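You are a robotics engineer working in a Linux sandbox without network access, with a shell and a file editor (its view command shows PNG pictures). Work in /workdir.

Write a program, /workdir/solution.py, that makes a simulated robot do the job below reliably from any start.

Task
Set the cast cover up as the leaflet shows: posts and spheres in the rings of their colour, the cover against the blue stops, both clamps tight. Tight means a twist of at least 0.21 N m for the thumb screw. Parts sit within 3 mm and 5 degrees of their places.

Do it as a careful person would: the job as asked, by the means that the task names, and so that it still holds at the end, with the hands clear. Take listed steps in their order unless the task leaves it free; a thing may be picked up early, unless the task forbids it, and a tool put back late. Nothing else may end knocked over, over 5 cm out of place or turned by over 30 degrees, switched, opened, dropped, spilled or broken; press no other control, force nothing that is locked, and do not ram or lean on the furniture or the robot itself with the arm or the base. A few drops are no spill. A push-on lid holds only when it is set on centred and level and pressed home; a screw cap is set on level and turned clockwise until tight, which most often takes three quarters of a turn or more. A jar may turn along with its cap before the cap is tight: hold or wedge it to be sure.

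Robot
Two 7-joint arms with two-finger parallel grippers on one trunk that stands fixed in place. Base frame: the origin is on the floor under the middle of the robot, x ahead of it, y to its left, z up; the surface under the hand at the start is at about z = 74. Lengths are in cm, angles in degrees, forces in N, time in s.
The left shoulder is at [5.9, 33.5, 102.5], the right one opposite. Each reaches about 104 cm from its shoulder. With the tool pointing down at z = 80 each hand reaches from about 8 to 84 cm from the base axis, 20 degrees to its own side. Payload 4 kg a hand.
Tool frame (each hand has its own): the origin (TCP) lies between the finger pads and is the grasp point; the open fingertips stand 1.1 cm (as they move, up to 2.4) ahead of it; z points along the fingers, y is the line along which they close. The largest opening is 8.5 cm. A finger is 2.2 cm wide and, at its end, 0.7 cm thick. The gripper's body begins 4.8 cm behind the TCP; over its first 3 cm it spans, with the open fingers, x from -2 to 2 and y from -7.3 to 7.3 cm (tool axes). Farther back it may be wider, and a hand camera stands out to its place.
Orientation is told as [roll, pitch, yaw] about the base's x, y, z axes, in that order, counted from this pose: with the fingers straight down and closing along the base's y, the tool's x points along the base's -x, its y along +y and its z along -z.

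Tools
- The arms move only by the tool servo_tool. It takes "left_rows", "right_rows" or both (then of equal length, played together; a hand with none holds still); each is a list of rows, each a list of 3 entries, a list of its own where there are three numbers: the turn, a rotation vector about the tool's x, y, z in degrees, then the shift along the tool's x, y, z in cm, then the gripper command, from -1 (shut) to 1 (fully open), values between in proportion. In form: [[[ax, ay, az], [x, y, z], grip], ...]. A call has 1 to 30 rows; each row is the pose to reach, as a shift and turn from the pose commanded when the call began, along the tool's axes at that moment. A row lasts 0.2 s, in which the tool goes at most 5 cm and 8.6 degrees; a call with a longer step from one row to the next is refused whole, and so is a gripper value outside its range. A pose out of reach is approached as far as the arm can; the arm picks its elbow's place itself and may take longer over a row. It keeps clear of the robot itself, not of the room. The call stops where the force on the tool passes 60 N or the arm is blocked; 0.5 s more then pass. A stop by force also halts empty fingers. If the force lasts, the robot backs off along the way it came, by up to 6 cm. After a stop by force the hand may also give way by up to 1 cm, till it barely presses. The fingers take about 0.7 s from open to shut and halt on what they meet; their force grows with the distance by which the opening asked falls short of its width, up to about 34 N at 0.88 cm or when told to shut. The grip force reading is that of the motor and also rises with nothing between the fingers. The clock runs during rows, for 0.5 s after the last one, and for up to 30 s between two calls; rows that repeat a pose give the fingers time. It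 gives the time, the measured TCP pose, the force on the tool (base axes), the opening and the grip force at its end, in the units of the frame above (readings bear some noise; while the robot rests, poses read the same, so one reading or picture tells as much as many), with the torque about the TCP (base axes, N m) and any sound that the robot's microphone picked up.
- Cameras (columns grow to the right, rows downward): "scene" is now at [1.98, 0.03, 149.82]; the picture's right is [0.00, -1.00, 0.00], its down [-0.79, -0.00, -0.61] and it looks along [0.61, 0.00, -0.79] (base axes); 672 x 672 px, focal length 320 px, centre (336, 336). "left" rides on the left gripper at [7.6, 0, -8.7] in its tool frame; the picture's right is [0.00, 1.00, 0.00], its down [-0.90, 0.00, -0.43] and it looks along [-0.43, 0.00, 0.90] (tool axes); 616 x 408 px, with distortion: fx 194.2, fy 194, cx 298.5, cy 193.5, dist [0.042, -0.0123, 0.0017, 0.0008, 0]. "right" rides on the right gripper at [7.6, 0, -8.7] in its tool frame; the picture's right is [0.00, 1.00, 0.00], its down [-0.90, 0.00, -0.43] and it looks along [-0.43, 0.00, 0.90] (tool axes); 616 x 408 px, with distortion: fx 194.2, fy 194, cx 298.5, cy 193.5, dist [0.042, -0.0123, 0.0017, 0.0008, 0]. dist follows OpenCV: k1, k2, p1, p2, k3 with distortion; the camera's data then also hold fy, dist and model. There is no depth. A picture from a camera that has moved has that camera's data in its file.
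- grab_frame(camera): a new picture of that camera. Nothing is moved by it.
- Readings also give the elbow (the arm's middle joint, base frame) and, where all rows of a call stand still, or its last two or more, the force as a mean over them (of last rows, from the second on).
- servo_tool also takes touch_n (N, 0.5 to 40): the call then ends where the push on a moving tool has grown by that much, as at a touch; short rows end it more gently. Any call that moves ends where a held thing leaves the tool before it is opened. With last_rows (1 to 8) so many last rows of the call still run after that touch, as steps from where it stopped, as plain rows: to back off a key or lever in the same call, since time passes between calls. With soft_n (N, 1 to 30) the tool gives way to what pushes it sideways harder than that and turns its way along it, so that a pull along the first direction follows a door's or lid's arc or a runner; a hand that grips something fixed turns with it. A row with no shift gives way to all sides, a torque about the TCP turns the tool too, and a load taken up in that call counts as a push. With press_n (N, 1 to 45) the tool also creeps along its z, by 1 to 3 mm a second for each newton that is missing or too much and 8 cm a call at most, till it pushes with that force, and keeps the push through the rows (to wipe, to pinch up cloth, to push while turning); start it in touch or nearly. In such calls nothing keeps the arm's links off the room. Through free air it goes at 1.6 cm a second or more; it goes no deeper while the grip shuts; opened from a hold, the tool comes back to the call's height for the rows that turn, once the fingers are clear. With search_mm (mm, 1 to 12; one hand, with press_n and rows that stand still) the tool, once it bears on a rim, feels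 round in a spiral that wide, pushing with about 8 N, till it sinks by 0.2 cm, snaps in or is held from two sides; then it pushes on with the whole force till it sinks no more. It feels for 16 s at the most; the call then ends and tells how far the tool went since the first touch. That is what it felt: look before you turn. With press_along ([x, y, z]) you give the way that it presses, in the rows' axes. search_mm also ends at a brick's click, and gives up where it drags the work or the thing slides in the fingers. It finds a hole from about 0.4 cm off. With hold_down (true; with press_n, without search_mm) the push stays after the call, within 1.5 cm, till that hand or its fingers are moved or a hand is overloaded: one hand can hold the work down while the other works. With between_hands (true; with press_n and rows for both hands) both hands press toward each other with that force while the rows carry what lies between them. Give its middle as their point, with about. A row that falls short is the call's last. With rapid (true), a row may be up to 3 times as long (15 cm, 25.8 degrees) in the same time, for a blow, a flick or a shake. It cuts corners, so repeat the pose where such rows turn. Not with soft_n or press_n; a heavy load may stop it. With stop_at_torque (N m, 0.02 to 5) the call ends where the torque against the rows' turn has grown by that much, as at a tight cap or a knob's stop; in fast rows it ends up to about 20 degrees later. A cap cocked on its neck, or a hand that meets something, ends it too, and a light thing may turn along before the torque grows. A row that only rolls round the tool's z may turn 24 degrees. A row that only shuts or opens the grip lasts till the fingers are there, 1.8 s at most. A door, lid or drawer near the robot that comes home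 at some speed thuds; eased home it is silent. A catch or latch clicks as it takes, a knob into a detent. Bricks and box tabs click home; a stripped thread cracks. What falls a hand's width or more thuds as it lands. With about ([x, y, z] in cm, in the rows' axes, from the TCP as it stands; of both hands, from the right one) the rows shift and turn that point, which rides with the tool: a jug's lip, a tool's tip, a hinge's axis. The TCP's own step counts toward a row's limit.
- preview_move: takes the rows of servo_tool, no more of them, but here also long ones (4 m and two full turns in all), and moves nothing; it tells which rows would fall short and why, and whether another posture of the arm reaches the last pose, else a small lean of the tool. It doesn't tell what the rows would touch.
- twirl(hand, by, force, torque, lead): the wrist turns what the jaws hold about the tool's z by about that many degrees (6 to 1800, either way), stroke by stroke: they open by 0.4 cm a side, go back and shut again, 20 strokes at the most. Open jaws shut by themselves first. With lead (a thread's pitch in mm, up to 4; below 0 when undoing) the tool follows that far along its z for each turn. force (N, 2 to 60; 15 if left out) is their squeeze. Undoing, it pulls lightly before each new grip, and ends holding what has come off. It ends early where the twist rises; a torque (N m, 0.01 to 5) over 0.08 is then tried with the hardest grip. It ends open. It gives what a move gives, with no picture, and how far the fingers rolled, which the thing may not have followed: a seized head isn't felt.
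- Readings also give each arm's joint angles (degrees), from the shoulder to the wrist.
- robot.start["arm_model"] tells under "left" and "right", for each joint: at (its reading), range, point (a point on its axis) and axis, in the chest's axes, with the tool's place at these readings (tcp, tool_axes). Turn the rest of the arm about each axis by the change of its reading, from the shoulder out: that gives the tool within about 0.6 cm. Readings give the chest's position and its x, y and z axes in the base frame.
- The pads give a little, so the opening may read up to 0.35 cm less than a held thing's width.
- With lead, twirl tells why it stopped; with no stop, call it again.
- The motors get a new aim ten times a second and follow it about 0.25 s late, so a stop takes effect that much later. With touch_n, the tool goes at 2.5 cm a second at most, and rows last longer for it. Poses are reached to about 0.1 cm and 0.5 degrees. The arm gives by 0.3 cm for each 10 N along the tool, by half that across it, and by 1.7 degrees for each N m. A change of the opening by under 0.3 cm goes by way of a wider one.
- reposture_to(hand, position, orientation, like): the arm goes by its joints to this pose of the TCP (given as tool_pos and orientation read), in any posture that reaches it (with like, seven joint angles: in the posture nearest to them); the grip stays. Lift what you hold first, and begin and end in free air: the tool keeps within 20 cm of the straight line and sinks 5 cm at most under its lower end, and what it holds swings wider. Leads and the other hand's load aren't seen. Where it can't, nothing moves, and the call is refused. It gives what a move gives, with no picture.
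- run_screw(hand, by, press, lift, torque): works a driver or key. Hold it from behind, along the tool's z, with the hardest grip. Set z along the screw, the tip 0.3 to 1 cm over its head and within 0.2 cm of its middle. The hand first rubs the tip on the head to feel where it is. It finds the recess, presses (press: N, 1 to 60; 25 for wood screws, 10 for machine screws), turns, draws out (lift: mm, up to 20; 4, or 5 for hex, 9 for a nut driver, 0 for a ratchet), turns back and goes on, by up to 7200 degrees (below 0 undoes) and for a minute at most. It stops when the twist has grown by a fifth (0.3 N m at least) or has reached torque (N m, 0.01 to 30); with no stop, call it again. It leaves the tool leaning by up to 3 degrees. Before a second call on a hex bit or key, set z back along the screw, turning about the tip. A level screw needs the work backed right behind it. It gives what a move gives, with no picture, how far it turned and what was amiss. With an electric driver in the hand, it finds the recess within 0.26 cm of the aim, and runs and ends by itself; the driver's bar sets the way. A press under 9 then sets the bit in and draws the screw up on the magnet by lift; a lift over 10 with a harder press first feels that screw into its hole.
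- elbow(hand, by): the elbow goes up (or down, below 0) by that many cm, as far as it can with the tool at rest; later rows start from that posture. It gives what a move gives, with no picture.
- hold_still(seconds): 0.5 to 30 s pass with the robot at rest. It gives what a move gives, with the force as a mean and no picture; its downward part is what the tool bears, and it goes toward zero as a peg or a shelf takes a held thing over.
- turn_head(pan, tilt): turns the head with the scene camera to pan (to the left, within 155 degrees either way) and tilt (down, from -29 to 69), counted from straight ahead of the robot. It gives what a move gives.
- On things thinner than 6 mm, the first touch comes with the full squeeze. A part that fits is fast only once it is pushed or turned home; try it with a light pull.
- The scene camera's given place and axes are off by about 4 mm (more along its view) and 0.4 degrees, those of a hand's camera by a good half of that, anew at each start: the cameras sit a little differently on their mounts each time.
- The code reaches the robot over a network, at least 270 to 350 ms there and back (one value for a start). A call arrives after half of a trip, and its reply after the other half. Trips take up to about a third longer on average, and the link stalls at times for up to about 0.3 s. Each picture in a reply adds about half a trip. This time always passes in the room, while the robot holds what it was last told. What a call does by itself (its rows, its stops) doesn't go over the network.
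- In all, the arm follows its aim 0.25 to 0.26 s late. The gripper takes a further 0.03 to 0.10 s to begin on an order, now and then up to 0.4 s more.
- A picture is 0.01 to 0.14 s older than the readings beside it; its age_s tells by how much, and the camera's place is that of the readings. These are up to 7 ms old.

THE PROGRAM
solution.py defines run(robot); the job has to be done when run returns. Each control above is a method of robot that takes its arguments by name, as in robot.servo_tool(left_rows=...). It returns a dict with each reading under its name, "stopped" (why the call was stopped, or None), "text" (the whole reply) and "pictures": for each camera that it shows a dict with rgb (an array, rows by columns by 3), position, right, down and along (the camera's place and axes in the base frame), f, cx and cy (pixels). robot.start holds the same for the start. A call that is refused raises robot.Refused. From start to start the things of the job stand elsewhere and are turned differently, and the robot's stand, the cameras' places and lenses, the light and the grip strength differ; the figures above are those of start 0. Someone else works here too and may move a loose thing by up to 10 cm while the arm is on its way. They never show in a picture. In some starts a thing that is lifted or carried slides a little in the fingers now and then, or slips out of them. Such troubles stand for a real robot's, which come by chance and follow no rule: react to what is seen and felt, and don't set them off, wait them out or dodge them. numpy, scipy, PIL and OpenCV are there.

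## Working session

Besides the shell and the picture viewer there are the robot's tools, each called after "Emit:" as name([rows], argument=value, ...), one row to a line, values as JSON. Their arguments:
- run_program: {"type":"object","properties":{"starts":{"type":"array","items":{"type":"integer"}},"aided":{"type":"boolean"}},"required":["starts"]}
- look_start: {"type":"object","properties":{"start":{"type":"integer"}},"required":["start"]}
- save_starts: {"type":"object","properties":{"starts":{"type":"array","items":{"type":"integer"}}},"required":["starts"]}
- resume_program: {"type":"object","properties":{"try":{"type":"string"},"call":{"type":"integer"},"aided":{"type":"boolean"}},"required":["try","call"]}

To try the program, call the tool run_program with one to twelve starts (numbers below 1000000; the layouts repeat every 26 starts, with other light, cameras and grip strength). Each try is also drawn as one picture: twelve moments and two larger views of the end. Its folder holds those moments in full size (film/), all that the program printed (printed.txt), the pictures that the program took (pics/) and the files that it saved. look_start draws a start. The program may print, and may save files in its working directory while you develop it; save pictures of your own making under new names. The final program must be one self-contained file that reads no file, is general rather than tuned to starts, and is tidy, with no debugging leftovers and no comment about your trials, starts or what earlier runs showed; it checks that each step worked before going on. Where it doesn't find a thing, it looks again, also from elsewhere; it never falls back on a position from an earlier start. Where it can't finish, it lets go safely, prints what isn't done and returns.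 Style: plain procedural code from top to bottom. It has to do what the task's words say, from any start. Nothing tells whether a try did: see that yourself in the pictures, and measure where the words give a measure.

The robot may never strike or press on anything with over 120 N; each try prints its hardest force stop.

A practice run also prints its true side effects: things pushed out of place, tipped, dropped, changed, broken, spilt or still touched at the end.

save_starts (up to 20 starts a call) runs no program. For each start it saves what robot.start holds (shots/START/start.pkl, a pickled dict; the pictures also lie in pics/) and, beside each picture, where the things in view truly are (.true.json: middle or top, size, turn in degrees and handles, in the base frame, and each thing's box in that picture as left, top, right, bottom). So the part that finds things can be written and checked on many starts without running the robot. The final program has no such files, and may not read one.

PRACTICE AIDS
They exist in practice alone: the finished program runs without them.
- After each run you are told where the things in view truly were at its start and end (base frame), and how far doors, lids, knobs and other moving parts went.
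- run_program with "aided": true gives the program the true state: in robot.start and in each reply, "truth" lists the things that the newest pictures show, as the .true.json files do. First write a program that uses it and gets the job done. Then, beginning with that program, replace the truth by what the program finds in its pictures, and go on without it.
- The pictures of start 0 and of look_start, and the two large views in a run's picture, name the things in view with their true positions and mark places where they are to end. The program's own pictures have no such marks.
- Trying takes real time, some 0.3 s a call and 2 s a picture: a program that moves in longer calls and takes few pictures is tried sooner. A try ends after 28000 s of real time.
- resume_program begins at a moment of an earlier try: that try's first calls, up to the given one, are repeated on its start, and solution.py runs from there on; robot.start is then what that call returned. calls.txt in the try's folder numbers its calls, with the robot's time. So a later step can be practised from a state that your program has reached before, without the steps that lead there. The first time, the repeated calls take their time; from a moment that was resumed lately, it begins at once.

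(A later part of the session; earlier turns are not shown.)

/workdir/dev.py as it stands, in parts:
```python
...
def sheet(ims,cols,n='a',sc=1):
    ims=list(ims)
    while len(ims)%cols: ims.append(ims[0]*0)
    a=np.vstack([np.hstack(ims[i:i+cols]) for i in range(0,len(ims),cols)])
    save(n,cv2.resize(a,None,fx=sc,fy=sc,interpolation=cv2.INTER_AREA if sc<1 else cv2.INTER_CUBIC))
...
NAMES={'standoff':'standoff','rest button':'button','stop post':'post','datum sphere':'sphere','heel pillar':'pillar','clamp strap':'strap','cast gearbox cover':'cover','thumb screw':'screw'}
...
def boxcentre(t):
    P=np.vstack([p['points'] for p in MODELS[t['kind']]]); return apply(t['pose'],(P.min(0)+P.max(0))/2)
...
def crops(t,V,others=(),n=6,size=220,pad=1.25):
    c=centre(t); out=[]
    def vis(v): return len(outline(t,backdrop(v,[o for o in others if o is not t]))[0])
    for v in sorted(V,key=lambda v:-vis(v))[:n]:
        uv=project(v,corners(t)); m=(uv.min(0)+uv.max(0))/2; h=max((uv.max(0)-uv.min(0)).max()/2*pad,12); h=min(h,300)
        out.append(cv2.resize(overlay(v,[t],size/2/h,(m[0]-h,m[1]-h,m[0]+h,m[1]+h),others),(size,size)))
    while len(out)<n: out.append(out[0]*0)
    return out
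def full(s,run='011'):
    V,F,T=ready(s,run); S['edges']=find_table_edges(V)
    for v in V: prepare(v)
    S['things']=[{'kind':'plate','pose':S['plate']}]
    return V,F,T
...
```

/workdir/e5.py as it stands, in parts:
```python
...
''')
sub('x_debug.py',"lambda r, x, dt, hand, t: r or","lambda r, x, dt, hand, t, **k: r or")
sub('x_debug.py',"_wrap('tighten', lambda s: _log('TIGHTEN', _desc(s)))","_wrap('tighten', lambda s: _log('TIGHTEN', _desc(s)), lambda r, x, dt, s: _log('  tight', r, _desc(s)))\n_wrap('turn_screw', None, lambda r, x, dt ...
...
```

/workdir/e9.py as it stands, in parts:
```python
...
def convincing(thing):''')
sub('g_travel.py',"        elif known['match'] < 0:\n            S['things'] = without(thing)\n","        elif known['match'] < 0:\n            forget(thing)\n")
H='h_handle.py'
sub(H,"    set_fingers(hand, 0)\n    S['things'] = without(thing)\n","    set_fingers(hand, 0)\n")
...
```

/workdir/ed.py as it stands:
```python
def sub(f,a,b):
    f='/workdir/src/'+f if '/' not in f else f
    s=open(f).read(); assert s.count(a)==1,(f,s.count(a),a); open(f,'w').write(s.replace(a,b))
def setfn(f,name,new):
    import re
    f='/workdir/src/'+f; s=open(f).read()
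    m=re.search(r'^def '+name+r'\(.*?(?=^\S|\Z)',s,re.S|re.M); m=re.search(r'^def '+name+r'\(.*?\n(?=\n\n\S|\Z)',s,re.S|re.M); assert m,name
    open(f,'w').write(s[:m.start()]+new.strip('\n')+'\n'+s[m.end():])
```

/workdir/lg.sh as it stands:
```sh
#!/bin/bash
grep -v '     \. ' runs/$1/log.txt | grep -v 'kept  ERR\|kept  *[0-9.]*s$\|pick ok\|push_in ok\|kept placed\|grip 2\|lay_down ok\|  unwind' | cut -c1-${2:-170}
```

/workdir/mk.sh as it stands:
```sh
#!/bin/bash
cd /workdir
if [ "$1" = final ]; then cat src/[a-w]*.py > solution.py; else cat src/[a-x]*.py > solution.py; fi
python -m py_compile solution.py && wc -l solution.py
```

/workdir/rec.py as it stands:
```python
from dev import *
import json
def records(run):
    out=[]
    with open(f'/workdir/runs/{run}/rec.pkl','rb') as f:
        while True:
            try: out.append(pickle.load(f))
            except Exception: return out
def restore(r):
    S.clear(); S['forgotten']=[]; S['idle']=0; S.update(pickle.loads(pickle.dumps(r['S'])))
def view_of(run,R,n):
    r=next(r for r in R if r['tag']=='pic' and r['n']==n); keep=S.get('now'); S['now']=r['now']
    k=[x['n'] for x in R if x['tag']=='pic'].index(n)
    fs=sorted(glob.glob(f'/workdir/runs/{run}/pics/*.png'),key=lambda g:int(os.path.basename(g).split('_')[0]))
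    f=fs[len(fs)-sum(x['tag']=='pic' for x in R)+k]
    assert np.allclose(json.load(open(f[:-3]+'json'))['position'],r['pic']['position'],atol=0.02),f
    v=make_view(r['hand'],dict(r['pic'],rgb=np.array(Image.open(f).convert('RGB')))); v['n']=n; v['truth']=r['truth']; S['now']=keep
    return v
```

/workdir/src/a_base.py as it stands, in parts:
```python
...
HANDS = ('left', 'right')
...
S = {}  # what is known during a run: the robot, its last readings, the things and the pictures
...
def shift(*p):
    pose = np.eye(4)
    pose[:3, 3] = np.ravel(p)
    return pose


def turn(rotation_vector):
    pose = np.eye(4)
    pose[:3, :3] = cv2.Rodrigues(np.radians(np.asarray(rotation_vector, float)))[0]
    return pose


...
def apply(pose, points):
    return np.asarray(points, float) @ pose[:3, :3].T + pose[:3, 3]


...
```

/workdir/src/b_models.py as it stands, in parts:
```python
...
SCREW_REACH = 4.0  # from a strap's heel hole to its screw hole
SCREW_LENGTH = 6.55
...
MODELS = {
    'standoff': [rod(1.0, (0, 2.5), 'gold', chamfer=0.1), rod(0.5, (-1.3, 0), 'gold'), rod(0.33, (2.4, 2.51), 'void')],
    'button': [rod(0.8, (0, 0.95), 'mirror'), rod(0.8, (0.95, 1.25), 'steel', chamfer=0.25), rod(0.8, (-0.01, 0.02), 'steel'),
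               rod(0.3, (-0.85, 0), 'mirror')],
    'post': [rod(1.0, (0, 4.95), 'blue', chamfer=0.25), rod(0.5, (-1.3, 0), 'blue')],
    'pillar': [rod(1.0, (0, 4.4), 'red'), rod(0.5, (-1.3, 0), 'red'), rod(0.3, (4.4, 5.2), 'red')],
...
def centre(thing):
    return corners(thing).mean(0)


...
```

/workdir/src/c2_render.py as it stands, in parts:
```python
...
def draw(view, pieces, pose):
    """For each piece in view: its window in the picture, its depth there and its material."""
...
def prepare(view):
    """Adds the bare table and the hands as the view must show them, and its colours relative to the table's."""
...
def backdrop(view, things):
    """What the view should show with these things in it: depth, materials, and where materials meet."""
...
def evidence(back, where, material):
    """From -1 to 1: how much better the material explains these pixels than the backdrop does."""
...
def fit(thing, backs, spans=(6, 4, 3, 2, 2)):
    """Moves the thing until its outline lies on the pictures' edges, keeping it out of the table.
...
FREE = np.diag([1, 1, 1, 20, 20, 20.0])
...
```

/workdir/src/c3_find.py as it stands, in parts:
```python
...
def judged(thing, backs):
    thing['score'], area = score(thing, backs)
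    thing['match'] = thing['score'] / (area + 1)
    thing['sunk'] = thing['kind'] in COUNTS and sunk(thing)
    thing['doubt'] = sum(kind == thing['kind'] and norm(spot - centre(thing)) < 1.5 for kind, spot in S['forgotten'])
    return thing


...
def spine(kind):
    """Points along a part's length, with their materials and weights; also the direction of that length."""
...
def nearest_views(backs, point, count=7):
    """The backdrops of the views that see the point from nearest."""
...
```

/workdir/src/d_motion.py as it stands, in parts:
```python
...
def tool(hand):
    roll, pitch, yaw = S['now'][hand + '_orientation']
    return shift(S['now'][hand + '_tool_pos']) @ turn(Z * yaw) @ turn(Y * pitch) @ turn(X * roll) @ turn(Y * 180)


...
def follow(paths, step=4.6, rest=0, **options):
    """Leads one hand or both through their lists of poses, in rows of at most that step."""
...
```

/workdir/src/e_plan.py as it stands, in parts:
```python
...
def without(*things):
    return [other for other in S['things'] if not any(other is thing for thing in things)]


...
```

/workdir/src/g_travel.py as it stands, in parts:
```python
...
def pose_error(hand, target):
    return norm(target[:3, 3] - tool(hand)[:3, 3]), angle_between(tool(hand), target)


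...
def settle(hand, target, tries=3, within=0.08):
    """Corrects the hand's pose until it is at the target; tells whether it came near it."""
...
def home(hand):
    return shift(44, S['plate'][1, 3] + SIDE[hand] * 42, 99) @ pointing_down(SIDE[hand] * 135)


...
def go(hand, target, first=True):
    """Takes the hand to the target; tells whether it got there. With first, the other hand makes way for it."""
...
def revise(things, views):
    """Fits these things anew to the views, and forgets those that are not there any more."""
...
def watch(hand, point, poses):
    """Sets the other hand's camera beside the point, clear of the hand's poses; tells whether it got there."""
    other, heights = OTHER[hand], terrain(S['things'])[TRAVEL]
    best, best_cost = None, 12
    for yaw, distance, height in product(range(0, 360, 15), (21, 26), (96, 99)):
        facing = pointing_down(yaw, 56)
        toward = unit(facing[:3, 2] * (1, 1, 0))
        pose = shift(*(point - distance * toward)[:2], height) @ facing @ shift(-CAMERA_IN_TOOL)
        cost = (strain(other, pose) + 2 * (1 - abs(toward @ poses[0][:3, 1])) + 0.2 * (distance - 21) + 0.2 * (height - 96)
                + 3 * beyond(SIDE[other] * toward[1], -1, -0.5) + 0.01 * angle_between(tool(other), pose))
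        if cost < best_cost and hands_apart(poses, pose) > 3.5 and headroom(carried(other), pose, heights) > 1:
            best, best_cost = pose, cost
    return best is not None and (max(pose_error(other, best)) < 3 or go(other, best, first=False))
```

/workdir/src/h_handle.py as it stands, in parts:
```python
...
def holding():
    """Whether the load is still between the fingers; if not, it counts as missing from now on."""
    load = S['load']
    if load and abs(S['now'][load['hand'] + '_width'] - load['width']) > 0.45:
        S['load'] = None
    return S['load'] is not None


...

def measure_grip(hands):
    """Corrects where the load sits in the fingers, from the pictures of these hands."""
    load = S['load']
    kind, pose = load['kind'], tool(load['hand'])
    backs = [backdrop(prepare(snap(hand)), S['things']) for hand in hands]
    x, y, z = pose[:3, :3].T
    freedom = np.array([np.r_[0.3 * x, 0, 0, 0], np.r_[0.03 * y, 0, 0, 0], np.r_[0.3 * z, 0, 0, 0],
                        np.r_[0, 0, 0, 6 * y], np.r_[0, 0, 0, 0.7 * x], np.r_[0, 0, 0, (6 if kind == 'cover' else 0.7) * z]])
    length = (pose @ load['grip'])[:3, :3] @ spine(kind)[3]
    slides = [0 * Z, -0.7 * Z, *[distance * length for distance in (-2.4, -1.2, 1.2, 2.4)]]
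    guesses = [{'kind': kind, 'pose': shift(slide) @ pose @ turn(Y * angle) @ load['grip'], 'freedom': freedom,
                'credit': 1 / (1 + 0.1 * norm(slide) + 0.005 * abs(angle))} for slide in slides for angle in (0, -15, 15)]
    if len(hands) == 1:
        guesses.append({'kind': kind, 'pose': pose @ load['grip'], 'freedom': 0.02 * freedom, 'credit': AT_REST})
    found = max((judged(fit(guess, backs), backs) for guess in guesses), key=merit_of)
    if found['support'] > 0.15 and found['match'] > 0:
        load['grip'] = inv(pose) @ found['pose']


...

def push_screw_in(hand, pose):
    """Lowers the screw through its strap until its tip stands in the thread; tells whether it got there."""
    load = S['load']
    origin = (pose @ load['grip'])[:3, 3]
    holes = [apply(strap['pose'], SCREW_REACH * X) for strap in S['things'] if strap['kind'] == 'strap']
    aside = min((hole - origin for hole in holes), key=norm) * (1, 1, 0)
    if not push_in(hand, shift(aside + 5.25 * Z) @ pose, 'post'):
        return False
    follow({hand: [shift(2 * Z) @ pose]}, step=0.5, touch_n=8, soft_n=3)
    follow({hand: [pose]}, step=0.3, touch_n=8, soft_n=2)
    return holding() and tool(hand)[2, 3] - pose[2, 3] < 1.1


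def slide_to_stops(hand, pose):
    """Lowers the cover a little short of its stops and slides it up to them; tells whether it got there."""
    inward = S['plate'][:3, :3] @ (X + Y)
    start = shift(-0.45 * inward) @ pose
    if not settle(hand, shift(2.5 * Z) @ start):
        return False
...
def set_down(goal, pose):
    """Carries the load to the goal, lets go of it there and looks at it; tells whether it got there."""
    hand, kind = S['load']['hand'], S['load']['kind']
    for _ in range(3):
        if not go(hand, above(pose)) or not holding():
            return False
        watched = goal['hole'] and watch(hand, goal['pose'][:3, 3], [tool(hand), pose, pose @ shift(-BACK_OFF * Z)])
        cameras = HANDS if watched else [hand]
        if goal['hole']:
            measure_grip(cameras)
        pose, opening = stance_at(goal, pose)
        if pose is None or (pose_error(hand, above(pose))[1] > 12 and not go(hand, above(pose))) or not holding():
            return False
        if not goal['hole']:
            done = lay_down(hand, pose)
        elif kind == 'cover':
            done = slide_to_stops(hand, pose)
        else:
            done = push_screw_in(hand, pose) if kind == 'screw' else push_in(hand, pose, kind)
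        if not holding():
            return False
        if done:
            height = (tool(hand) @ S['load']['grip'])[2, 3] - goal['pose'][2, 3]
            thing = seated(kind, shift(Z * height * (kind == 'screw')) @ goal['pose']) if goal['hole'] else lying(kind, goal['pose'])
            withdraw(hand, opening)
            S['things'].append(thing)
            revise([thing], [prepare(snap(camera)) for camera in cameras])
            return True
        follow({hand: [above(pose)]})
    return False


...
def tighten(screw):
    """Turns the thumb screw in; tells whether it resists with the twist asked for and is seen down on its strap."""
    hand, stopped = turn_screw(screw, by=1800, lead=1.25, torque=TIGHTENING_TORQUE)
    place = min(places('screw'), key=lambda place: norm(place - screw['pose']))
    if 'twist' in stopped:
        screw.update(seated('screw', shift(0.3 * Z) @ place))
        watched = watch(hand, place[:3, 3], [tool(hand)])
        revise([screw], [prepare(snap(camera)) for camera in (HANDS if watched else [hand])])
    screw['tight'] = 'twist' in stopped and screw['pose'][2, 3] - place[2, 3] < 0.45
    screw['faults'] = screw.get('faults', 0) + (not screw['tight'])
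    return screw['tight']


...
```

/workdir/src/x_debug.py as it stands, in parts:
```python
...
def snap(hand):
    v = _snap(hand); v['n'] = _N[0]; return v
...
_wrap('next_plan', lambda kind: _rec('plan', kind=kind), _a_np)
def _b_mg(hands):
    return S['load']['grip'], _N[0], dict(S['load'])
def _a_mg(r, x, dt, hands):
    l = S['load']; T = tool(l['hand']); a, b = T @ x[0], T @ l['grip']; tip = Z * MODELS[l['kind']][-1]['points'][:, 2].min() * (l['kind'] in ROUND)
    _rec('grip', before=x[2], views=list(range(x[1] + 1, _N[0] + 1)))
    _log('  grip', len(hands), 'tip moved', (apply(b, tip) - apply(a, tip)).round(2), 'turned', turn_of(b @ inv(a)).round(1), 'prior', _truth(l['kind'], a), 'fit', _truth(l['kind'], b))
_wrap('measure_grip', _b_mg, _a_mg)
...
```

```bash
cd /workdir; export OMP_NUM_THREADS=1; python - <<'E'
from ed import *
setfn('h_handle.py','measure_grip','''
def measure_grip():
    """Corrects where the load sits in the fingers, from the pictures of both hands."""
    load = S['load']
    kind, pose = load['kind'], tool(load['hand'])
    backs = [backdrop(prepare(snap(hand)), S['things']) for hand in HANDS]
    x, y, z = pose[:3, :3].T
    freedom = np.array([np.r_[0.3 * x, 0, 0, 0], np.r_[0.03 * y, 0, 0, 0], np.r_[0.3 * z, 0, 0, 0],
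                        np.r_[0, 0, 0, 6 * y], np.r_[0, 0, 0, 0.7 * x], np.r_[0, 0, 0, (6 if kind == 'cover' else 0.7) * z]])
    length = (pose @ load['grip'])[:3, :3] @ spine(kind)[3]
    slides = [0 * Z, -0.7 * Z, *[distance * length for distance in (-2.4, -1.2, 1.2, 2.4)]]
    guesses = [{'kind': kind, 'pose': shift(slide) @ pose @ turn(Y * angle) @ load['grip'], 'freedom': freedom,
                'credit': 1 / (1 + 0.1 * norm(slide) + 0.005 * abs(angle))} for slide in slides for angle in (0, -15, 15)]
    found = max((judged(fit(guess, backs), backs) for guess in guesses), key=merit_of)
    if found['support'] > 0.15 and found['match'] > 0:
        load['grip'] = inv(pose) @ found['pose']
''')
setfn('h_handle.py','push_screw_in','''
def push_screw_in(hand, pose):
    """Taps around for the strap's hole, then lowers the screw until its tip stands in the thread; tells whether it got there."""
    origin = (pose @ S['load']['grip'])[:3, 3]
    holes = [apply(strap['pose'], SCREW_REACH * X) for strap in S['things'] if strap['kind'] == 'strap']
    entry = shift(min((hole - origin for hole in holes), key=norm) * (1, 1, 0) + SCREW_LENGTH * Z) @ pose
    for tap in range(10):
        spot = shift(apply(turn(Z * 137.5 * tap), 0.14 * np.sqrt(tap) * X)) @ entry
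        if not settle(hand, shift(Z * (0.8 if tap else 1.3)) @ spot) or not holding():
            return False
        follow({hand: [shift(-1.6 * Z) @ spot]}, step=0.25, touch_n=5, soft_n=2)
        if tool(hand)[2, 3] < entry[2, 3] - 0.8:
            follow({hand: [shift(1.7 * Z) @ pose]}, step=0.4, touch_n=8, soft_n=3)
            follow({hand: [shift(0.2 * Z) @ pose]}, step=0.15, touch_n=5, soft_n=2)
            break
        follow({hand: [shift(0.8 * Z) @ tool(hand)]})
    return holding() and tool(hand)[2, 3] - pose[2, 3] < 1.1
''')
sub('h_handle.py',"""        cameras = HANDS if watched else [hand]
        if goal['hole']:
            measure_grip(cameras)
""","""        if watched:
            measure_grip()
""")
sub('h_handle.py',"for camera in cameras])","for camera in (HANDS if watched else [hand])])")
sub('g_travel.py',"""    return best is not None and (max(pose_error(other, best)) < 3 or go(other, best, first=False))""",
"""    if best is None:
        return False
    if max(pose_error(other, best)) < 3 or go(other, best, first=False):
        return True
    return go(other, home(other), first=False) and go(other, best, first=False)""")
sub('x_debug.py',"def _b_mg(hands):","def _b_mg():")
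sub('x_debug.py',"def _a_mg(r, x, dt, hands):","def _a_mg(r, x, dt):")
sub('x_debug.py',"'  grip', len(hands),","'  grip', 2,")
E
grep -n "ENTRY" src/*.py; ./mk.sh
```

```text
src/e_plan.py:42:ENTRY = {'standoff': (1.3, 0.5), 'button': (0.85, 0.3), 'post': (1.3, 0.5), 'pillar': (1.3, 0.5), 'sphere': (1.3, 0.5),
src/e_plan.py:180:    return ENTRY[kind][1] if goal['hole'] else 0.4
src/h_handle.py:132:    depth = ENTRY[kind][0]
2018 solution.py
```

Emit:
run_program(starts=[1,8,12,21], aided=true)

```text
start 1: the program ran to its end; ended at 1638 s after 665 calls; force stops 0; side effects: none; picture: runs/018_start1/film.png
truly, at the start (base frame, cm): standoff middle [30.5, 15.7, 75.9], turned 8.0 degrees; rest button middle [48.2, 45.7, 75.0], turned 82.0 degrees; standoff middle [30.4, 31.7, 75.9], turned -121.0 degrees; rest button middle [38.1, 24.7, 75.0], turned -1.0 degrees; standoff middle [33.0, 1.6, 75.9], turned -130.0 degrees; rest button middle [55.0, 26.1, 74.8], turned 16.0 degrees; stop post middle [57.2, 35.9, 75.0], turned 64.0 degrees; stop post middle [51.8, 33.1, 75.0], turned -114.0 degrees; stop post middle [62.3, 21.2, 77.1], turned 69.0 degrees; datum sphere middle [33.0, -16.1, 77.3], turned -115.0 degrees; datum sphere middle [48.2, -40.1, 77.3], turned -159.0 degrees; datum sphere middle [45.6, -22.5, 78.0], turned -90.0 degrees; datum sphere middle [31.3, -26.5, 77.3], turned -46.0 degrees; cast gearbox cover middle [66.0, 41.4, 75.7], turned -117.0 degrees; heel pillar middle [39.8, -34.8, 77.3], turned 166.0 degrees; clamp strap middle [63.6, -33.0, 74.6], turned 12.0 degrees
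truly, at the end (base frame, cm): standoff middle [43.0, 10.0, 76.2], turned 118.0 degrees; stop post middle [43.0, 14.0, 77.5], turned -5.0 degrees; stop post middle [55.0, 2.0, 77.4], turned 143.0 degrees; stop post middle [55.0, 10.0, 77.5], turned 2.0 degrees; datum sphere middle [55.0, 18.0, 77.6], turned 146.0 degrees; datum sphere middle [55.0, -6.0, 77.6], turned -98.0 degrees; datum sphere middle [39.0, 18.0, 77.6], turned -90.0 degrees; datum sphere middle [39.0, -6.0, 77.6], turned -60.0 degrees; cast gearbox cover middle [47.8, 6.3, 81.0], turned -90.0 degrees; heel pillar middle [47.0, 18.0, 77.6], turned 86.0 degrees; clamp strap middle [47.0, 14.3, 80.6], turned 90.0 degrees; heel pillar middle [47.0, -6.0, 77.6], turned 133.0 degrees; clamp strap middle [47.0, -2.3, 80.6], turned -90.0 degrees; thumb screw middle [47.0, -2.0, 79.0], turned 125.0 degrees; thumb screw middle [47.0, 14.0, 79.0], turned 168.0 degrees; sphere holder middle [43.0, -22.5, 75.0], turned -90.0 degrees
Done.

start 8: the program ran to its end; ended at 1879 s after 803 calls; force stops 0; side effects: none; picture: runs/018_start8/film.png
truly, at the start (base frame, cm): standoff middle [50.6, 48.8, 75.9], turned 111.0 degrees; rest button middle [45.4, 36.4, 75.0], turned -7.0 degrees; standoff middle [78.3, 0.8, 75.0], turned 77.0 degrees; rest button middle [77.7, 42.8, 75.0], turned -62.0 degrees; standoff middle [79.3, 16.2, 75.9], turned 154.0 degrees; rest button middle [49.6, 25.1, 75.0], turned 33.0 degrees; stop post middle [68.5, 47.9, 77.1], turned -65.0 degrees; stop post middle [61.2, 34.5, 77.8], turned -90.0 degrees; stop post middle [48.8, 17.1, 77.1], turned -18.0 degrees; datum sphere middle [45.7, -1.3, 77.3], turned 6.0 degrees; datum sphere middle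 [49.4, -26.7, 77.3], turned -161.0 degrees; datum sphere middle [61.7, -24.9, 78.0], turned -86.0 degrees; datum sphere middle [62.1, -30.1, 78.0], turned -86.0 degrees; cast gearbox cover middle [73.8, 33.6, 75.7], turned -90.0 degrees; heel pillar middle [74.0, -33.5, 77.3], turned -108.0 degrees; clamp strap middle [74.5, -10.0, 74.6], turned -120.0 degrees
truly, at the end (base frame, cm): standoff middle [58.0, 10.0, 76.2], turned 28.0 degrees; stop post middle [58.0, 14.0, 77.4], turned -136.0 degrees; stop post middle [70.1, 10.0, 77.5], turned -15.0 degrees; stop post middle [70.1, 2.0, 77.5], turned 63.0 degrees; datum sphere middle [70.0, 17.9, 77.6], turned 76.0 degrees; datum sphere middle [54.0, -6.0, 77.6], turned -115.0 degrees; datum sphere middle [54.0, 18.0, 77.6], turned -130.0 degrees; datum sphere middle [70.0, -6.0, 77.6], turned -176.0 degrees; cast gearbox cover middle [62.9, 6.2, 81.0], turned -90.0 degrees; heel pillar middle [62.0, -6.0, 77.6], turned -110.0 degrees; clamp strap middle [62.0, 14.3, 80.6], turned 90.0 degrees; heel pillar middle [62.0, 18.0, 77.6], turned 71.0 degrees; clamp strap middle [62.0, -2.3, 80.6], turned -89.0 degrees; thumb screw middle [62.0, -2.0, 79.0], turned 167.0 degrees; thumb screw middle [62.0, 14.0, 79.0], turned 97.0 degrees; standoff holder middle [56.0, 34.5, 75.0], turned -90.0 degrees
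Done.

start 12: the program ran to its end; ended at 1540 s after 626 calls; force stops 0; side effects: none; picture: runs/018_start12/film.png
truly, at the start (base frame, cm): standoff middle [51.2, 36.1, 75.9], turned -13.0 degrees; rest button middle [32.1, 39.3, 75.0], turned 85.0 degrees; standoff middle [32.2, 3.2, 75.9], turned -24.0 degrees; rest button middle [40.7, 16.8, 75.0], turned 132.0 degrees; standoff middle [61.2, 19.2, 75.9], turned 66.0 degrees; rest button middle [36.0, 39.3, 75.0], turned -162.0 degrees; stop post middle [54.3, 41.7, 77.1], turned 169.0 degrees; stop post middle [46.2, 29.5, 77.8], turned -90.0 degrees; stop post middle [54.2, 19.3, 77.1], turned 1.0 degrees; datum sphere middle [42.8, -15.6, 77.3], turned -156.0 degrees; datum sphere middle [38.4, -32.7, 78.0], turned -93.0 degrees; datum sphere middle [49.6, -25.1, 77.3], turned 122.0 degrees; datum sphere middle [43.6, -33.0, 78.0], turned -93.0 degrees; cast gearbox cover middle [68.7, 34.5, 75.7], turned -16.0 degrees; heel pillar middle [64.7, 2.8, 77.3], turned 102.0 degrees; clamp strap middle [32.4, -31.7, 74.6], turned -63.0 degrees
truly, at the end (base frame, cm): standoff middle [43.0, 5.0, 76.2], turned 22.0 degrees; stop post middle [43.0, 9.0, 77.5], turned 67.0 degrees; stop post middle [55.0, 5.0, 77.4], turned -120.0 degrees; stop post middle [55.0, -3.0, 77.4], turned -156.0 degrees; datum sphere middle [39.0, -11.0, 77.6], turned 119.0 degrees; datum sphere middle [39.0, 13.0, 77.6], turned 86.0 degrees; datum sphere middle [55.0, 13.0, 77.6], turned 66.0 degrees; datum sphere middle [55.0, -11.0, 77.6], turned -93.0 degrees; cast gearbox cover middle [47.8, 1.2, 81.0], turned -90.0 degrees; heel pillar middle [47.0, 13.0, 77.6], turned 32.0 degrees;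 clamp strap middle [47.0, -7.3, 80.6], turned -90.0 degrees; heel pillar middle [47.0, -11.0, 77.6], turned 94.0 degrees; clamp strap middle [46.9, 9.3, 80.6], turned 89.0 degrees; thumb screw middle [47.0, 9.0, 79.0], turned -35.0 degrees; thumb screw middle [47.0, -7.0, 79.0], turned -56.0 degrees; sphere holder middle [41.3, -27.6, 75.0], turned -93.0 degrees
Done.

start 21: the program ran to its end; ended at 1544 s after 613 calls; force stops 0; side effects: none; picture: runs/018_start21/film.png
truly, at the start (base frame, cm): standoff middle [55.7, 22.4, 75.9], turned -141.0 degrees; rest button middle [30.6, 30.4, 75.0], turned -47.0 degrees; standoff middle [46.4, 52.8, 75.9], turned -66.0 degrees; rest button middle [50.5, 28.0, 75.0], turned -169.0 degrees; standoff middle [35.4, 29.6, 75.0], turned -177.0 degrees; rest button middle [62.9, 37.1, 75.0], turned -142.0 degrees; stop post middle [26.1, 51.8, 77.1], turned 82.0 degrees; stop post middle [41.2, 39.5, 77.8], turned -90.0 degrees; stop post middle [30.0, 25.1, 77.1], turned -70.0 degrees; datum sphere middle [33.9, -18.4, 78.0], turned -90.0 degrees; datum sphere middle [29.4, -30.7, 77.3], turned 68.0 degrees; datum sphere middle [39.1, -18.4, 78.0], turned -90.0 degrees; datum sphere middle [37.0, -35.7, 77.3], turned -24.0 degrees; cast gearbox cover middle [53.8, 38.7, 75.7], turned -90.0 degrees; heel pillar middle [46.7, -16.5, 77.3], turned 106.0 degrees; clamp strap middle [56.1, -8.0, 75.6], turned 48.0 degrees
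truly, at the end (base frame, cm): standoff middle [38.0, 15.0, 76.2], turned -169.0 degrees; stop post middle [50.0, 15.0, 77.4], turned -137.0 degrees; stop post middle [50.0, 7.0, 77.4], turned 120.0 degrees; stop post middle [38.0, 19.0, 77.4], turned -135.0 degrees; datum sphere middle [34.0, -1.0, 77.6], turned 45.0 degrees; datum sphere middle [34.0, 23.0, 77.6], turned -125.0 degrees; datum sphere middle [50.0, 23.0, 77.6], turned -165.0 degrees; datum sphere middle [50.0, -1.0, 77.6], turned -19.0 degrees; cast gearbox cover middle [42.8, 11.1, 81.0], turned -90.0 degrees; heel pillar middle [42.0, -1.0, 77.6], turned 30.0 degrees; clamp strap middle [42.1, 19.3, 80.6], turned 90.0 degrees; heel pillar middle [42.0, 23.0, 77.6], turned 169.0 degrees; clamp strap middle [42.0, 2.7, 80.6], turned -90.0 degrees; thumb screw middle [42.0, 3.0, 79.0], turned 156.0 degrees; thumb screw middle [42.0, 19.0, 79.0], turned -50.0 degrees; sphere holder middle [36.5, -18.5, 75.0], turned -90.0 degrees
Done.
```

```bash
cd /workdir; cat > an.sh <<'E'
#!/bin/bash
# anomalies only
./lg.sh $1 ${2:-130} | grep -v 'found\|revise.*moved\|PLAN.*cost [0-3]\.\|final.*True\|TIGHTEN\|tight True\|twirled.*twist at\|slide_to_stops ok\|FEEL\|missing {}'
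E
chmod +x an.sh; for s in 1 8 12 21; do echo "== $s"; ./an.sh 018_start$s; grep -c "touch_n': 5, 'soft_n': 2" runs/018_start$s/log.txt; done
```

```text
== 1
 90  181.2   pick FAILED lean 0 gap 0.90
 90  181.2 SEARCH
190  371.3 PLAN button [ 7.94 20.31 -0.8 ] t90 left to [18.02  1.76 -0.8 ]  cost 6.6 lean 0 0 gap 0.90 3.4s
206  405.7 PLAN button [17.73  1.73 -0.8 ] t90 right to [-0.  -4.   2.5]  cost 6.0 lean 60 -30 gap 0.90 0.3s
278  545.9 PLAN post [ 8.52 30.72 -0.61] t90 left to [18.39 20.44 -0.6 ]  cost 5.7 lean 0 0 gap 0.90 4.6s
423  840.1 PLAN strap [ 20.1  -38.14  -1.59] t0 right to [ 0.01 12.    4.4 ] SPARE cost 5.2 lean 0 0 gap 0.50 0.1s
470  933.0   push_screw_in ok off [-0.   -0.02  0.78]
474  935.7 PLAN screw [ -3.77 -17.47  -0.24] t81 right to [ -6.37 -42.82  -0.23] SPARE cost 5.5 lean -1 -2 gap 0.40 4.0s
513 1016.9   push_screw_in ok off [0.01 0.08 0.71]
632 1579.8 SEARCH
665 1637.7 END real 2075 s None
6
== 8
109  226.1 PLAN standoff [15.69 -5.04 -0.61] t90 left to [-2.   42.95 -0.6 ]  cost 6.9 lean 30 30 gap 0.90 6.8s
218  424.0 PLAN button [-16.59  30.42  -0.35] t180 left to [-6.23 51.79 -0.8 ]  cost 7.8 lean -30 60 gap 0.40 6.9s
236  466.6 PLAN button [-6.4  51.82 -0.8 ] t90 left to [ 0.23 50.33 -0.8 ]  cost 7.4 lean 0 0 gap 0.90 3.4s
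253  501.3 PLAN button [ 0.33 50.28 -0.8 ] t90 left to [-0.  -4.   2.5]  cost 6.2 lean 60 -30 gap 0.90 0.2s
443  841.8 PLAN strap [ 10.58 -19.22  -1.59] t0 right to [-11.   -56.14  -1.59]  cost 4.5 lean 20 20 gap 0.90 0.3s
503  956.4   push_screw_in FAILED off [-0.1   0.22  7.68]
507  958.9   PUT ASIDE
511  972.1 SEARCH
563 1076.3   push_screw_in ok off [0.02 0.08 0.59]
567 1078.8 PLAN screw [ 25.46 -22.09  -0.25] t82 right to [ -9.   -44.35  -0.23] SPARE cost 9.0 lean -30 -2 gap 0.40 6.1s
607 1164.8   push_screw_in ok off [0.05 0.06 0.6 ]
711 1704.5   revise sphere [-16.29  -7.28  -0.3 ] t0 GONE  ERR [ 0.02 -0.04  0.07] true tilt 0 0.1s
716 1716.6   revise sphere [-7.86 11.48  3.58] t94 GONE  ERR [-0.27  1.38  1.49] true tilt 0 0.1s
716 1716.6 FIND 4s missing {'sphere': 1}
716 1716.6 SEARCH
770 1821.5 SEARCH
803 1879.1 END real 2269 s None
5
== 12
 62  129.0   pick FAILED lean 0 gap 0.90
 62  129.0 SEARCH
113  221.0 PLAN standoff [16.87 16.87 -0.6 ] t90 left to [16.12 20.01 -0.6 ]  cost 4.3 lean 0 0 gap 0.90 2.1s
128  250.8 PLAN standoff [16.12 20.01 -0.6 ] t90 left to [-0. -4.  0.]  cost 4.0 lean -30 60 gap 0.90 0.6s
351  681.7 PLAN strap [-12.88 -35.95  -1.59] t0 right to [ -0.  -12.    4.4]  cost 4.5 lean 20 20 gap 0.90 0.5s
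370  713.5 PLAN strap [ 9.8  10.27  1.29] t168 right to [15.02 19.91  6.8 ] SPARE cost 7.0 lean -38 40 gap 0.50 1.2s
396  764.4 PLAN screw [12.5  -4.97  0.02] t96 right to [-0.  -8.   5.6]  cost 5.2 lean 36 -60 gap 0.25 1.0s
444  856.2   push_screw_in ok off [ 0.05 -0.05  0.76]
482  933.9   push_screw_in ok off [-0.08  0.04  0.48]
593 1483.8 SEARCH
626 1539.5 END real 1992 s None
6
== 21
 93  207.6 PLAN standoff [-6.55 18.22 -0.61] t90 left to [18.57 13.53 -0.6 ]  cost 5.5 lean -10 -10 gap 0.90 3.8s
425  830.2   push_screw_in ok off [-0.01  0.08  0.45]
429  833.4 PLAN screw [-10.96 -17.4   -0.09] t91 left to [0.01 8.   5.6 ]  cost 4.0 lean -43 50 gap 0.90 0.2s
460  902.1   push_screw_in ok off [-0.02 -0.07  0.38]
580 1485.9 SEARCH
613 1543.9 END real 1930 s None
4
```

```bash
cd /workdir; awk '($1>=492 && $1<=511) || ($1>=704 && $1<=716)' runs/018_start8/log.txt | cut -c1-250; ./lg.sh 018_start8 | awk '$1>=716 && $1<=770'; echo; awk '$1==90 || $1==121 || ($1>=82 && $1<=83)' runs/018_start1/log.txt | cut -c1-150;  awk '$1==93 || ($1>=54 && $1<=56)' runs/018_start12/log.txt | cut -c1-150
```

```text
492  942.1     . servo r 17  [-0.23 -9.65 16.9 ] w2.99 F [ 1  0 -1] Tz0.00 J [ -9  53 -21  81 -54  58 -59]  
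493  944.1     . servo l 5  [-0.    9.97  9.28] w5.84 F [0 1 0] Tz-0.02 J [-32  68 -48  79 -16  52 107]  
495  944.1   grip 2 tip moved [0.13 0.39 1.18] turned [ 3.7 -0.6  0. ] prior  fit 
496  947.3     . servo r 2  [ 0.1  -9.62 14.35] w2.99 F [-1  1  0] Tz0.02 J [ -7  54 -19  80 -53  56 -60]  
497  948.6     . servo r 2  [-0.   -9.74 14.28] w2.99 F [0 1 0] Tz0.02 J [ -7  54 -19  81 -53  56 -60]  
498  949.9     . servo r 2  [-0.06 -9.68 14.29] w2.99 F [ 0  0 -1] Tz-0.01 J [ -6  54 -18  80 -52  57 -61]  
499  951.4     . servo r 12 {'touch_n': 5, 'soft_n': 2} [-0.04 -9.67 14.18] w2.99 F [0 0 1] Tz-0.03 J [ -6  54 -18  80 -52  57 -61] stopped in row 4 (right hand): the force on the tool changed by as much as was asked; the commanded pose now lies on t
500  952.5     . servo r 1  [-0.08 -9.65 14.95] w2.99 F [0 0 0] Tz-0.01 J [ -6  53 -18  80 -52  57 -62]  
501  953.8     . servo r 2  [-0.19 -9.5  14.16] w2.99 F [0 0 5] Tz0.05 J [ -7  54 -19  81 -53  56 -60]  
502  955.0     . servo r 2  [-0.11 -9.51 14.14] w2.99 F [-1  1  9] Tz0.02 J [ -7  54 -19  80 -52  57 -60]  
503  956.4     . servo r 2  [-0.15 -9.46 14.14] w2.99 F [-1 -1 14] Tz0.05 J [ -6  54 -19  81 -53  56 -60]  
503  956.4   push_screw_in FAILED off [-0.1   0.22  7.68]
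504  957.6     . servo r 1  [-0.06 -9.93 14.96] w2.99 F [ 0  1 -1] Tz0.01 J [ -6  53 -18  80 -52  57 -62]  
505  958.9     . servo r 1  [-0.08 -9.67 15.94] w2.99 F [0 0 0] Tz-0.02 J [ -6  52 -18  80 -52  58 -62]  
507  958.9   grip 2 tip moved [-0.07 -2.24 -0.26] turned [-21.    0.5   0.1] prior  fit 
507  958.9   PUT ASIDE
508  964.3     . servo r 9  [ -0.11 -47.95  16.13] w2.99 F [ 0  0 -1] Tz0.04 J [-35  63  -9  52 -39  97 -55]  
509  969.4     . servo r 20 {'touch_n': 5} [  0.12 -47.93   7.  ] w2.99 F [0 0 1] Tz0.03 J [-35  71  -9  52 -38  92 -50] stopped in row 20 (right hand): the force on the tool changed by as much as was asked; the commanded pose now lies on the row's l
510  970.7     . servo r 1  [  0.11 -47.93   6.99] w4.54 F [-1  0  0] Tz0.00 J [-35  71  -9  52 -38  92 -50]  
511  972.1     . servo r 2  [  0.09 -55.35  12.16] w4.54 F [-1  0 -1] Tz-0.01 J [-39  74  -8  34 -38 106 -56]  
511  972.1 SEARCH
511  972.1   unwind left
704 1696.0     . servo r 1  [-8.26 11.79  5.02] w4.28 F [ 0 -1  1] Tz0.02 J [ 52  53  10  74 -12  34   6]  
705 1697.5     . servo r 2  [-10.43   9.7   13.43] w4.28 F [0 0 1] Tz-0.02 J [ 53  43  11  77 -10  41   5]  
707 1697.5   revise sphere [-7.99 12.    0.  ] t0 kept placed ERR [ 0.01 -0.06  0.07] true tilt 0 0.2s
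707 1697.5 PLAN sphere [-16.29  -7.28  -0.3 ] t0 right to [ 8.01 12.    0.  ]  cost 1.1 lean -40 -40 gap 0.90 0.1s
708 1702.5     . servo r 13  [-14.41 -16.93  11.54] w4.28 F [ 0  0 -1] Tz0.00 J [ 17  52  13  72 -34  92 -29]  
710 1704.5     . servo r 2  [-10.51 -10.98  11.68] w4.28 F [0 0 0] Tz0.02 J [ 20  59  12  55 -37  98 -38]  
711 1704.5   revise sphere [-16.29  -7.28  -0.3 ] t0 GONE  ERR [ 0.02 -0.04  0.07] true tilt 0 0.1s
711 1704.5   found sphere [-7.86 11.48  3.58] t94 m0.42 s0.34
711 1704.5 FIND 2s missing {}
711 1704.5 PLAN sphere [-7.86 11.48  3.58] t94 left to [ 8.01 12.    0.  ]  cost 1.3 lean -54 40 gap 0.90 0.1s
712 1712.7     . servo l 22  [-17.03  22.8    9.52] w4.32 F [-1  0  0] Tz-0.02 J [-36  44  -7 117 -57  59 -15]  
713 1713.9     . servo l 1  [-17.23  22.44   9.51] w4.32 F [ 1  0 -1] Tz-0.02 J [-35  44  -6 117 -58  59 -22]  
715 1716.6     . servo l 2  [-10.45  23.68   9.59] w4.32 F [ 0  0 -1] Tz-0.02 J [-31  48  -5 105 -56  63 -32]  
716 1716.6   revise sphere [-7.86 11.48  3.58] t94 GONE  ERR [-0.27  1.38  1.49] true tilt 0 0.1s
716 1716.6 FIND 4s missing {'sphere': 1}
716 1716.6 SEARCH
716 1716.6   unwind right
716 1716.6   revise sphere [-7.86 11.48  3.58] t94 GONE  ERR [-0.27  1.38  1.49] true tilt 0 0.1s
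716 1716.6 FIND 4s missing {'sphere': 1}
716 1716.6 SEARCH
747 1770.2   found sphere [-16.28  -7.28  -0.3 ] t0 m0.43 s0.45
747 1770.2 FIND 2s missing {}
747 1770.2 PLAN sphere [-16.28  -7.28  -0.3 ] t0 right to [ 8.01 12.    0.  ]  cost 1.1 lean -40 -40 gap 0.90 0.1s
770 1821.5 SEARCH

 83  168.9     . servo r 2  [-14.13  -4.27  11.35] w3.75 F [-1  0  0] Tz0.01 J [ 25  36 -41 102  29  53  67]  
 90  181.2     . servo r 2  [-14.02  -4.32  11.37] w3.80 F [0 0 0] Tz-0.03 J [ 26  36 -39 102  28  53  63]  
 90  181.2   pick FAILED lean 0 gap 0.90
 90  181.2 SEARCH
 90  181.2   unwind right
121  220.9   revise cover [19.02 35.43 -1.6 ] t0 moved [-0.02 -0.01  0.  ]  ERR [ 0.01 -0.03  0.1 ] true tilt 0 12.5s
121  220.9   found standoff [-18.23   4.86  -0.6 ] t90 m0.80 s0.56
121  220.9 FIND 3s missing {}
121  220.9 PLAN standoff [-18.23   4.86  -0.6 ] t90 left to [-0. -4.  0.]  cost 3.7 lean -30 60 gap 0.90 0.3s
 55  116.9     . servo l 2  [14.22 18.16 11.31] w3.84 F [ 0 -1  0] Tz-0.04 J [14 44 -1 74  1 62 78]  
 56  116.9   revise standoff [14.15 18.17 -0.3 ] t0 kept  ERR [-0.06 -0.04  0.01] true tilt 0 0.2s
 93  170.5   revise cover [21.77 33.55 -1.6 ] t0 moved [-0.01  0.01  0.  ]  ERR [0.05 0.04 0.06] true tilt 0 8.8s
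 93  170.5   revise screw [12.5  -4.97  0.02] t96 moved [0.04 0.06 0.13]   8.8s
 93  170.5   found standoff [16.87 16.87 -0.6 ] t90 m0.89 s0.50
 93  170.5 FIND 3s missing {}
 93  170.5 PLAN standoff [-14.87   2.19  -0.3 ] t0 left to [-4.  4.  0.]  cost 0.2 lean 0 0 gap 0.90 1.2s
```

```bash
cd /workdir; export OMP_NUM_THREADS=1; cat > u6.py <<'E'
from rec import *
import dev
run='018_start8'; R=records(run); ims=[]
r=next(r for r in R if r['tag']=='grip' and r['n']==495); restore(r)
V=[prepare(view_of(run,R,k)) for k in r['views']]; T=tool(S['load']['hand'])
for g in (r['before']['grip'],S['load']['grip']):
    t={'kind':'screw','pose':T@g,'freedom':0.01*FREE}; backs=[backdrop(v,S['things']) for v in V]; k=judged(fit(t,backs),backs); print([(q,round(float(k[q]),2)) for q in('score','match','support','outline')])
    ims+=crops(t,V,S['things'],n=2,size=330,pad=1.3)
r=next(r for r in R if r['tag']=='revise' and r['n']==711); restore(r)
V=[prepare(view_of(run,R,k)) for k in r['views']]
t=S['things'][r['ids'][0]]
backs=nearest_views([backdrop(v,without(t)) for v in V],centre(t))
known=judged(fit(t,backs,(4,3,2,2)),backs); print([(k,round(float(known[k]),2)) for k in('score','match','support','outline')])
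ims+=crops(t,V,S['things'],n=2,size=330,pad=1.6)
for v in V:
        b=backdrop(v,without(t)); L=draw(v,MODELS[t['kind']],t['pose'])
        d=b['depth'].copy(); m=np.full(d.shape,-1); M=m.copy()
        for i,(w,dist,mat) in enumerate(L):
            near=dist<d[w]; d[w][near]=dist[near]; m[w][near]=i; M[w][near]=mat[near]
        for i in range(len(L)):
            k=cv2.erode(np.uint8(m==i),np.ones((3,3)))>0
            if k.sum()>5: 
                c=v['colour'][k]; print(i,k.sum(),np.round(c.mean(0)*100,1),np.round(c.std(0)*100,1),evidence(b,np.nonzero(k),M[k]).mean(),np.bincount(b['materials'][k]))
        print(S['tan'])
sheet(ims,2)
E
python u6.py
```

```text
[('score', 0.85), ('match', 0.1), ('support', 0.17), ('outline', 152.0)]
[('score', 1.76), ('match', 0.26), ('support', 0.2), ('outline', 128.0)]
[('score', -2.56), ('match', -0.14), ('support', 0.29), ('outline', 153.0)]
0 331 [8.1 4.1 0.6] [21.7  3.9  0.3] -0.17822494 [  0   0   0   0   0   0   0   0   0   0   0   0   0   0   0   0 331]
1 99 [-33.   10.6  -0.5] [14.9  5.6  0.9] -0.025353031 [99]
2 45 [-47.4  12.6  -0.6] [8.6 1.6 0.3] 0.16810536 [39  0  0  0  0  0  0  0  0  0  0  0  0  0  0  0  6]
3 29 [-83.1  16.9  -1.1] [6.3 1.  0.3] -0.8441862 [29]
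{'left': array([186.2 , 154.18, 117.06], dtype=float32), 'right': array([182.36, 152.12, 118.61], dtype=float32)}
0 312 [3.6 4.4 0.4] [22.   3.8  0.3] -0.20121351 [  0   0   0   0   0   0   0   0   0   0   0   0   0   0   0   0 312]
1 88 [-35.4  11.   -0.4] [7.2 5.1 0.8] -0.032362733 [88]
2 41 [-46.4  12.1  -0.4] [8.3 1.1 0.3] 0.2480548 [15  0  0  0  0  0  0  0  0  0  0  0  0  0  0  0 26]
3 28 [-70.7  14.9  -1.1] [6.2 1.7 0.3] -0.66838086 [28]
{'left': array([186.2 , 154.18, 117.06], dtype=float32), 'right': array([182.36, 152.12, 118.61], dtype=float32)}
```

View /workdir/v/a.png

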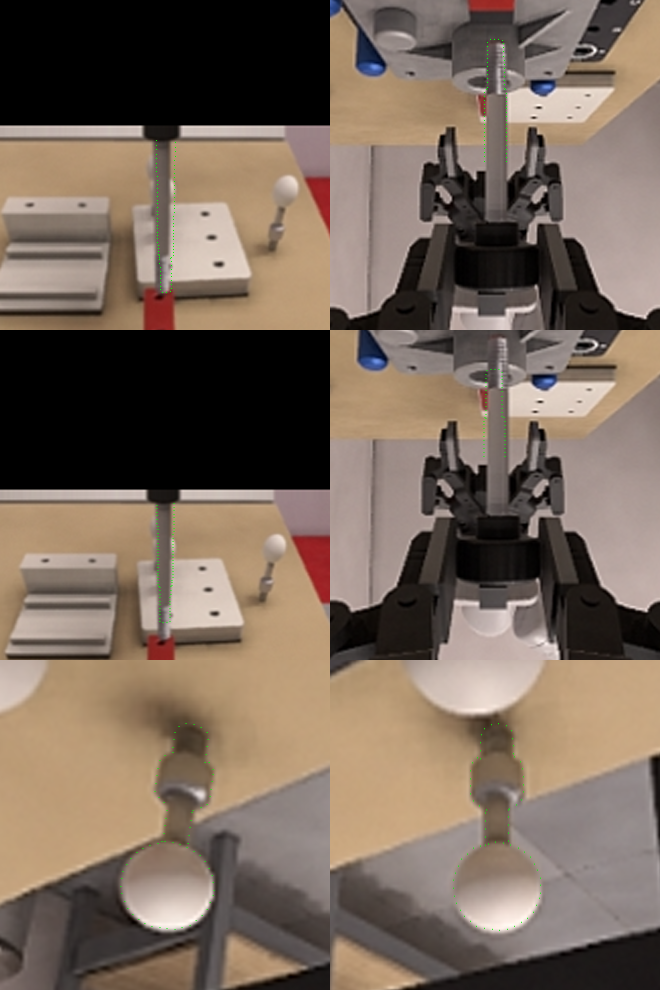

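```bash
cd /workdir; export OMP_NUM_THREADS=1; cat > u7.py <<'E'
from rec import *
import re
for run in sys.argv[1:]:
    ns={int(l.split()[0]) for l in open(f'runs/{run}/log.txt') if 'GONE' in l}
    if not ns: continue
    R=records(run)
    for r in R:
        if r['tag']!='revise' or r['n'] not in ns: continue
        restore(r)
        try: V=[prepare(view_of(run,R,k)) for k in r['views']]
        except Exception as e: print('skip',run,r['n']); continue
        tr=[x for v in V for x in v['truth'] or []]
        for i in r['ids']:
            t=S['things'][i]
            backs=nearest_views([backdrop(v,without(t)) for v in V],centre(t))
            k=judged(fit(t,backs,(4,3,2,2)),backs)
            if k['match']<0.1 and k['outline']>20:
                d=min([norm(boxcentre(t)-x['centre']) for x in tr if NAMES.get(x['name'])==t['kind']],default=-1)
                print(run,r['n'],t['kind'],len(backs),'m%.2f s%.2f n%d'%(k['match'],k['support'],k['outline']),'true dist %.1f'%d,flush=True)
E
python u7.py 016_start2 014_start2 014_start7 014_start14 013_start0 013_start6 > v/o1.txt 2>&1 & python u7.py 017_start24 017_start18 017_start22 017_start20 018_start1 018_start8 018_start12 018_start21 > v/o2.txt 2>&1; wait; cat v/o1.txt v/o2.txt
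```

```text
016_start2 652 strap 2 m-0.03 s0.16 n260 true dist 2.5
016_start2 852 screw 2 m0.03 s0.10 n245 true dist -1.0
013_start0 99 sphere 5 m-0.57 s0.20 n299 true dist 13.1
013_start0 332 button 7 m-0.27 s0.24 n271 true dist 34.7
013_start0 378 button 2 m-0.04 s0.12 n34 true dist 35.4
013_start0 424 button 7 m-0.53 s0.07 n306 true dist 36.2
017_start24 646 sphere 1 m-0.17 s0.05 n58 true dist 2.1
018_start8 711 sphere 2 m-0.14 s0.29 n153 true dist 0.1
018_start8 716 sphere 2 m-0.85 s0.05 n76 true dist 2.1
```

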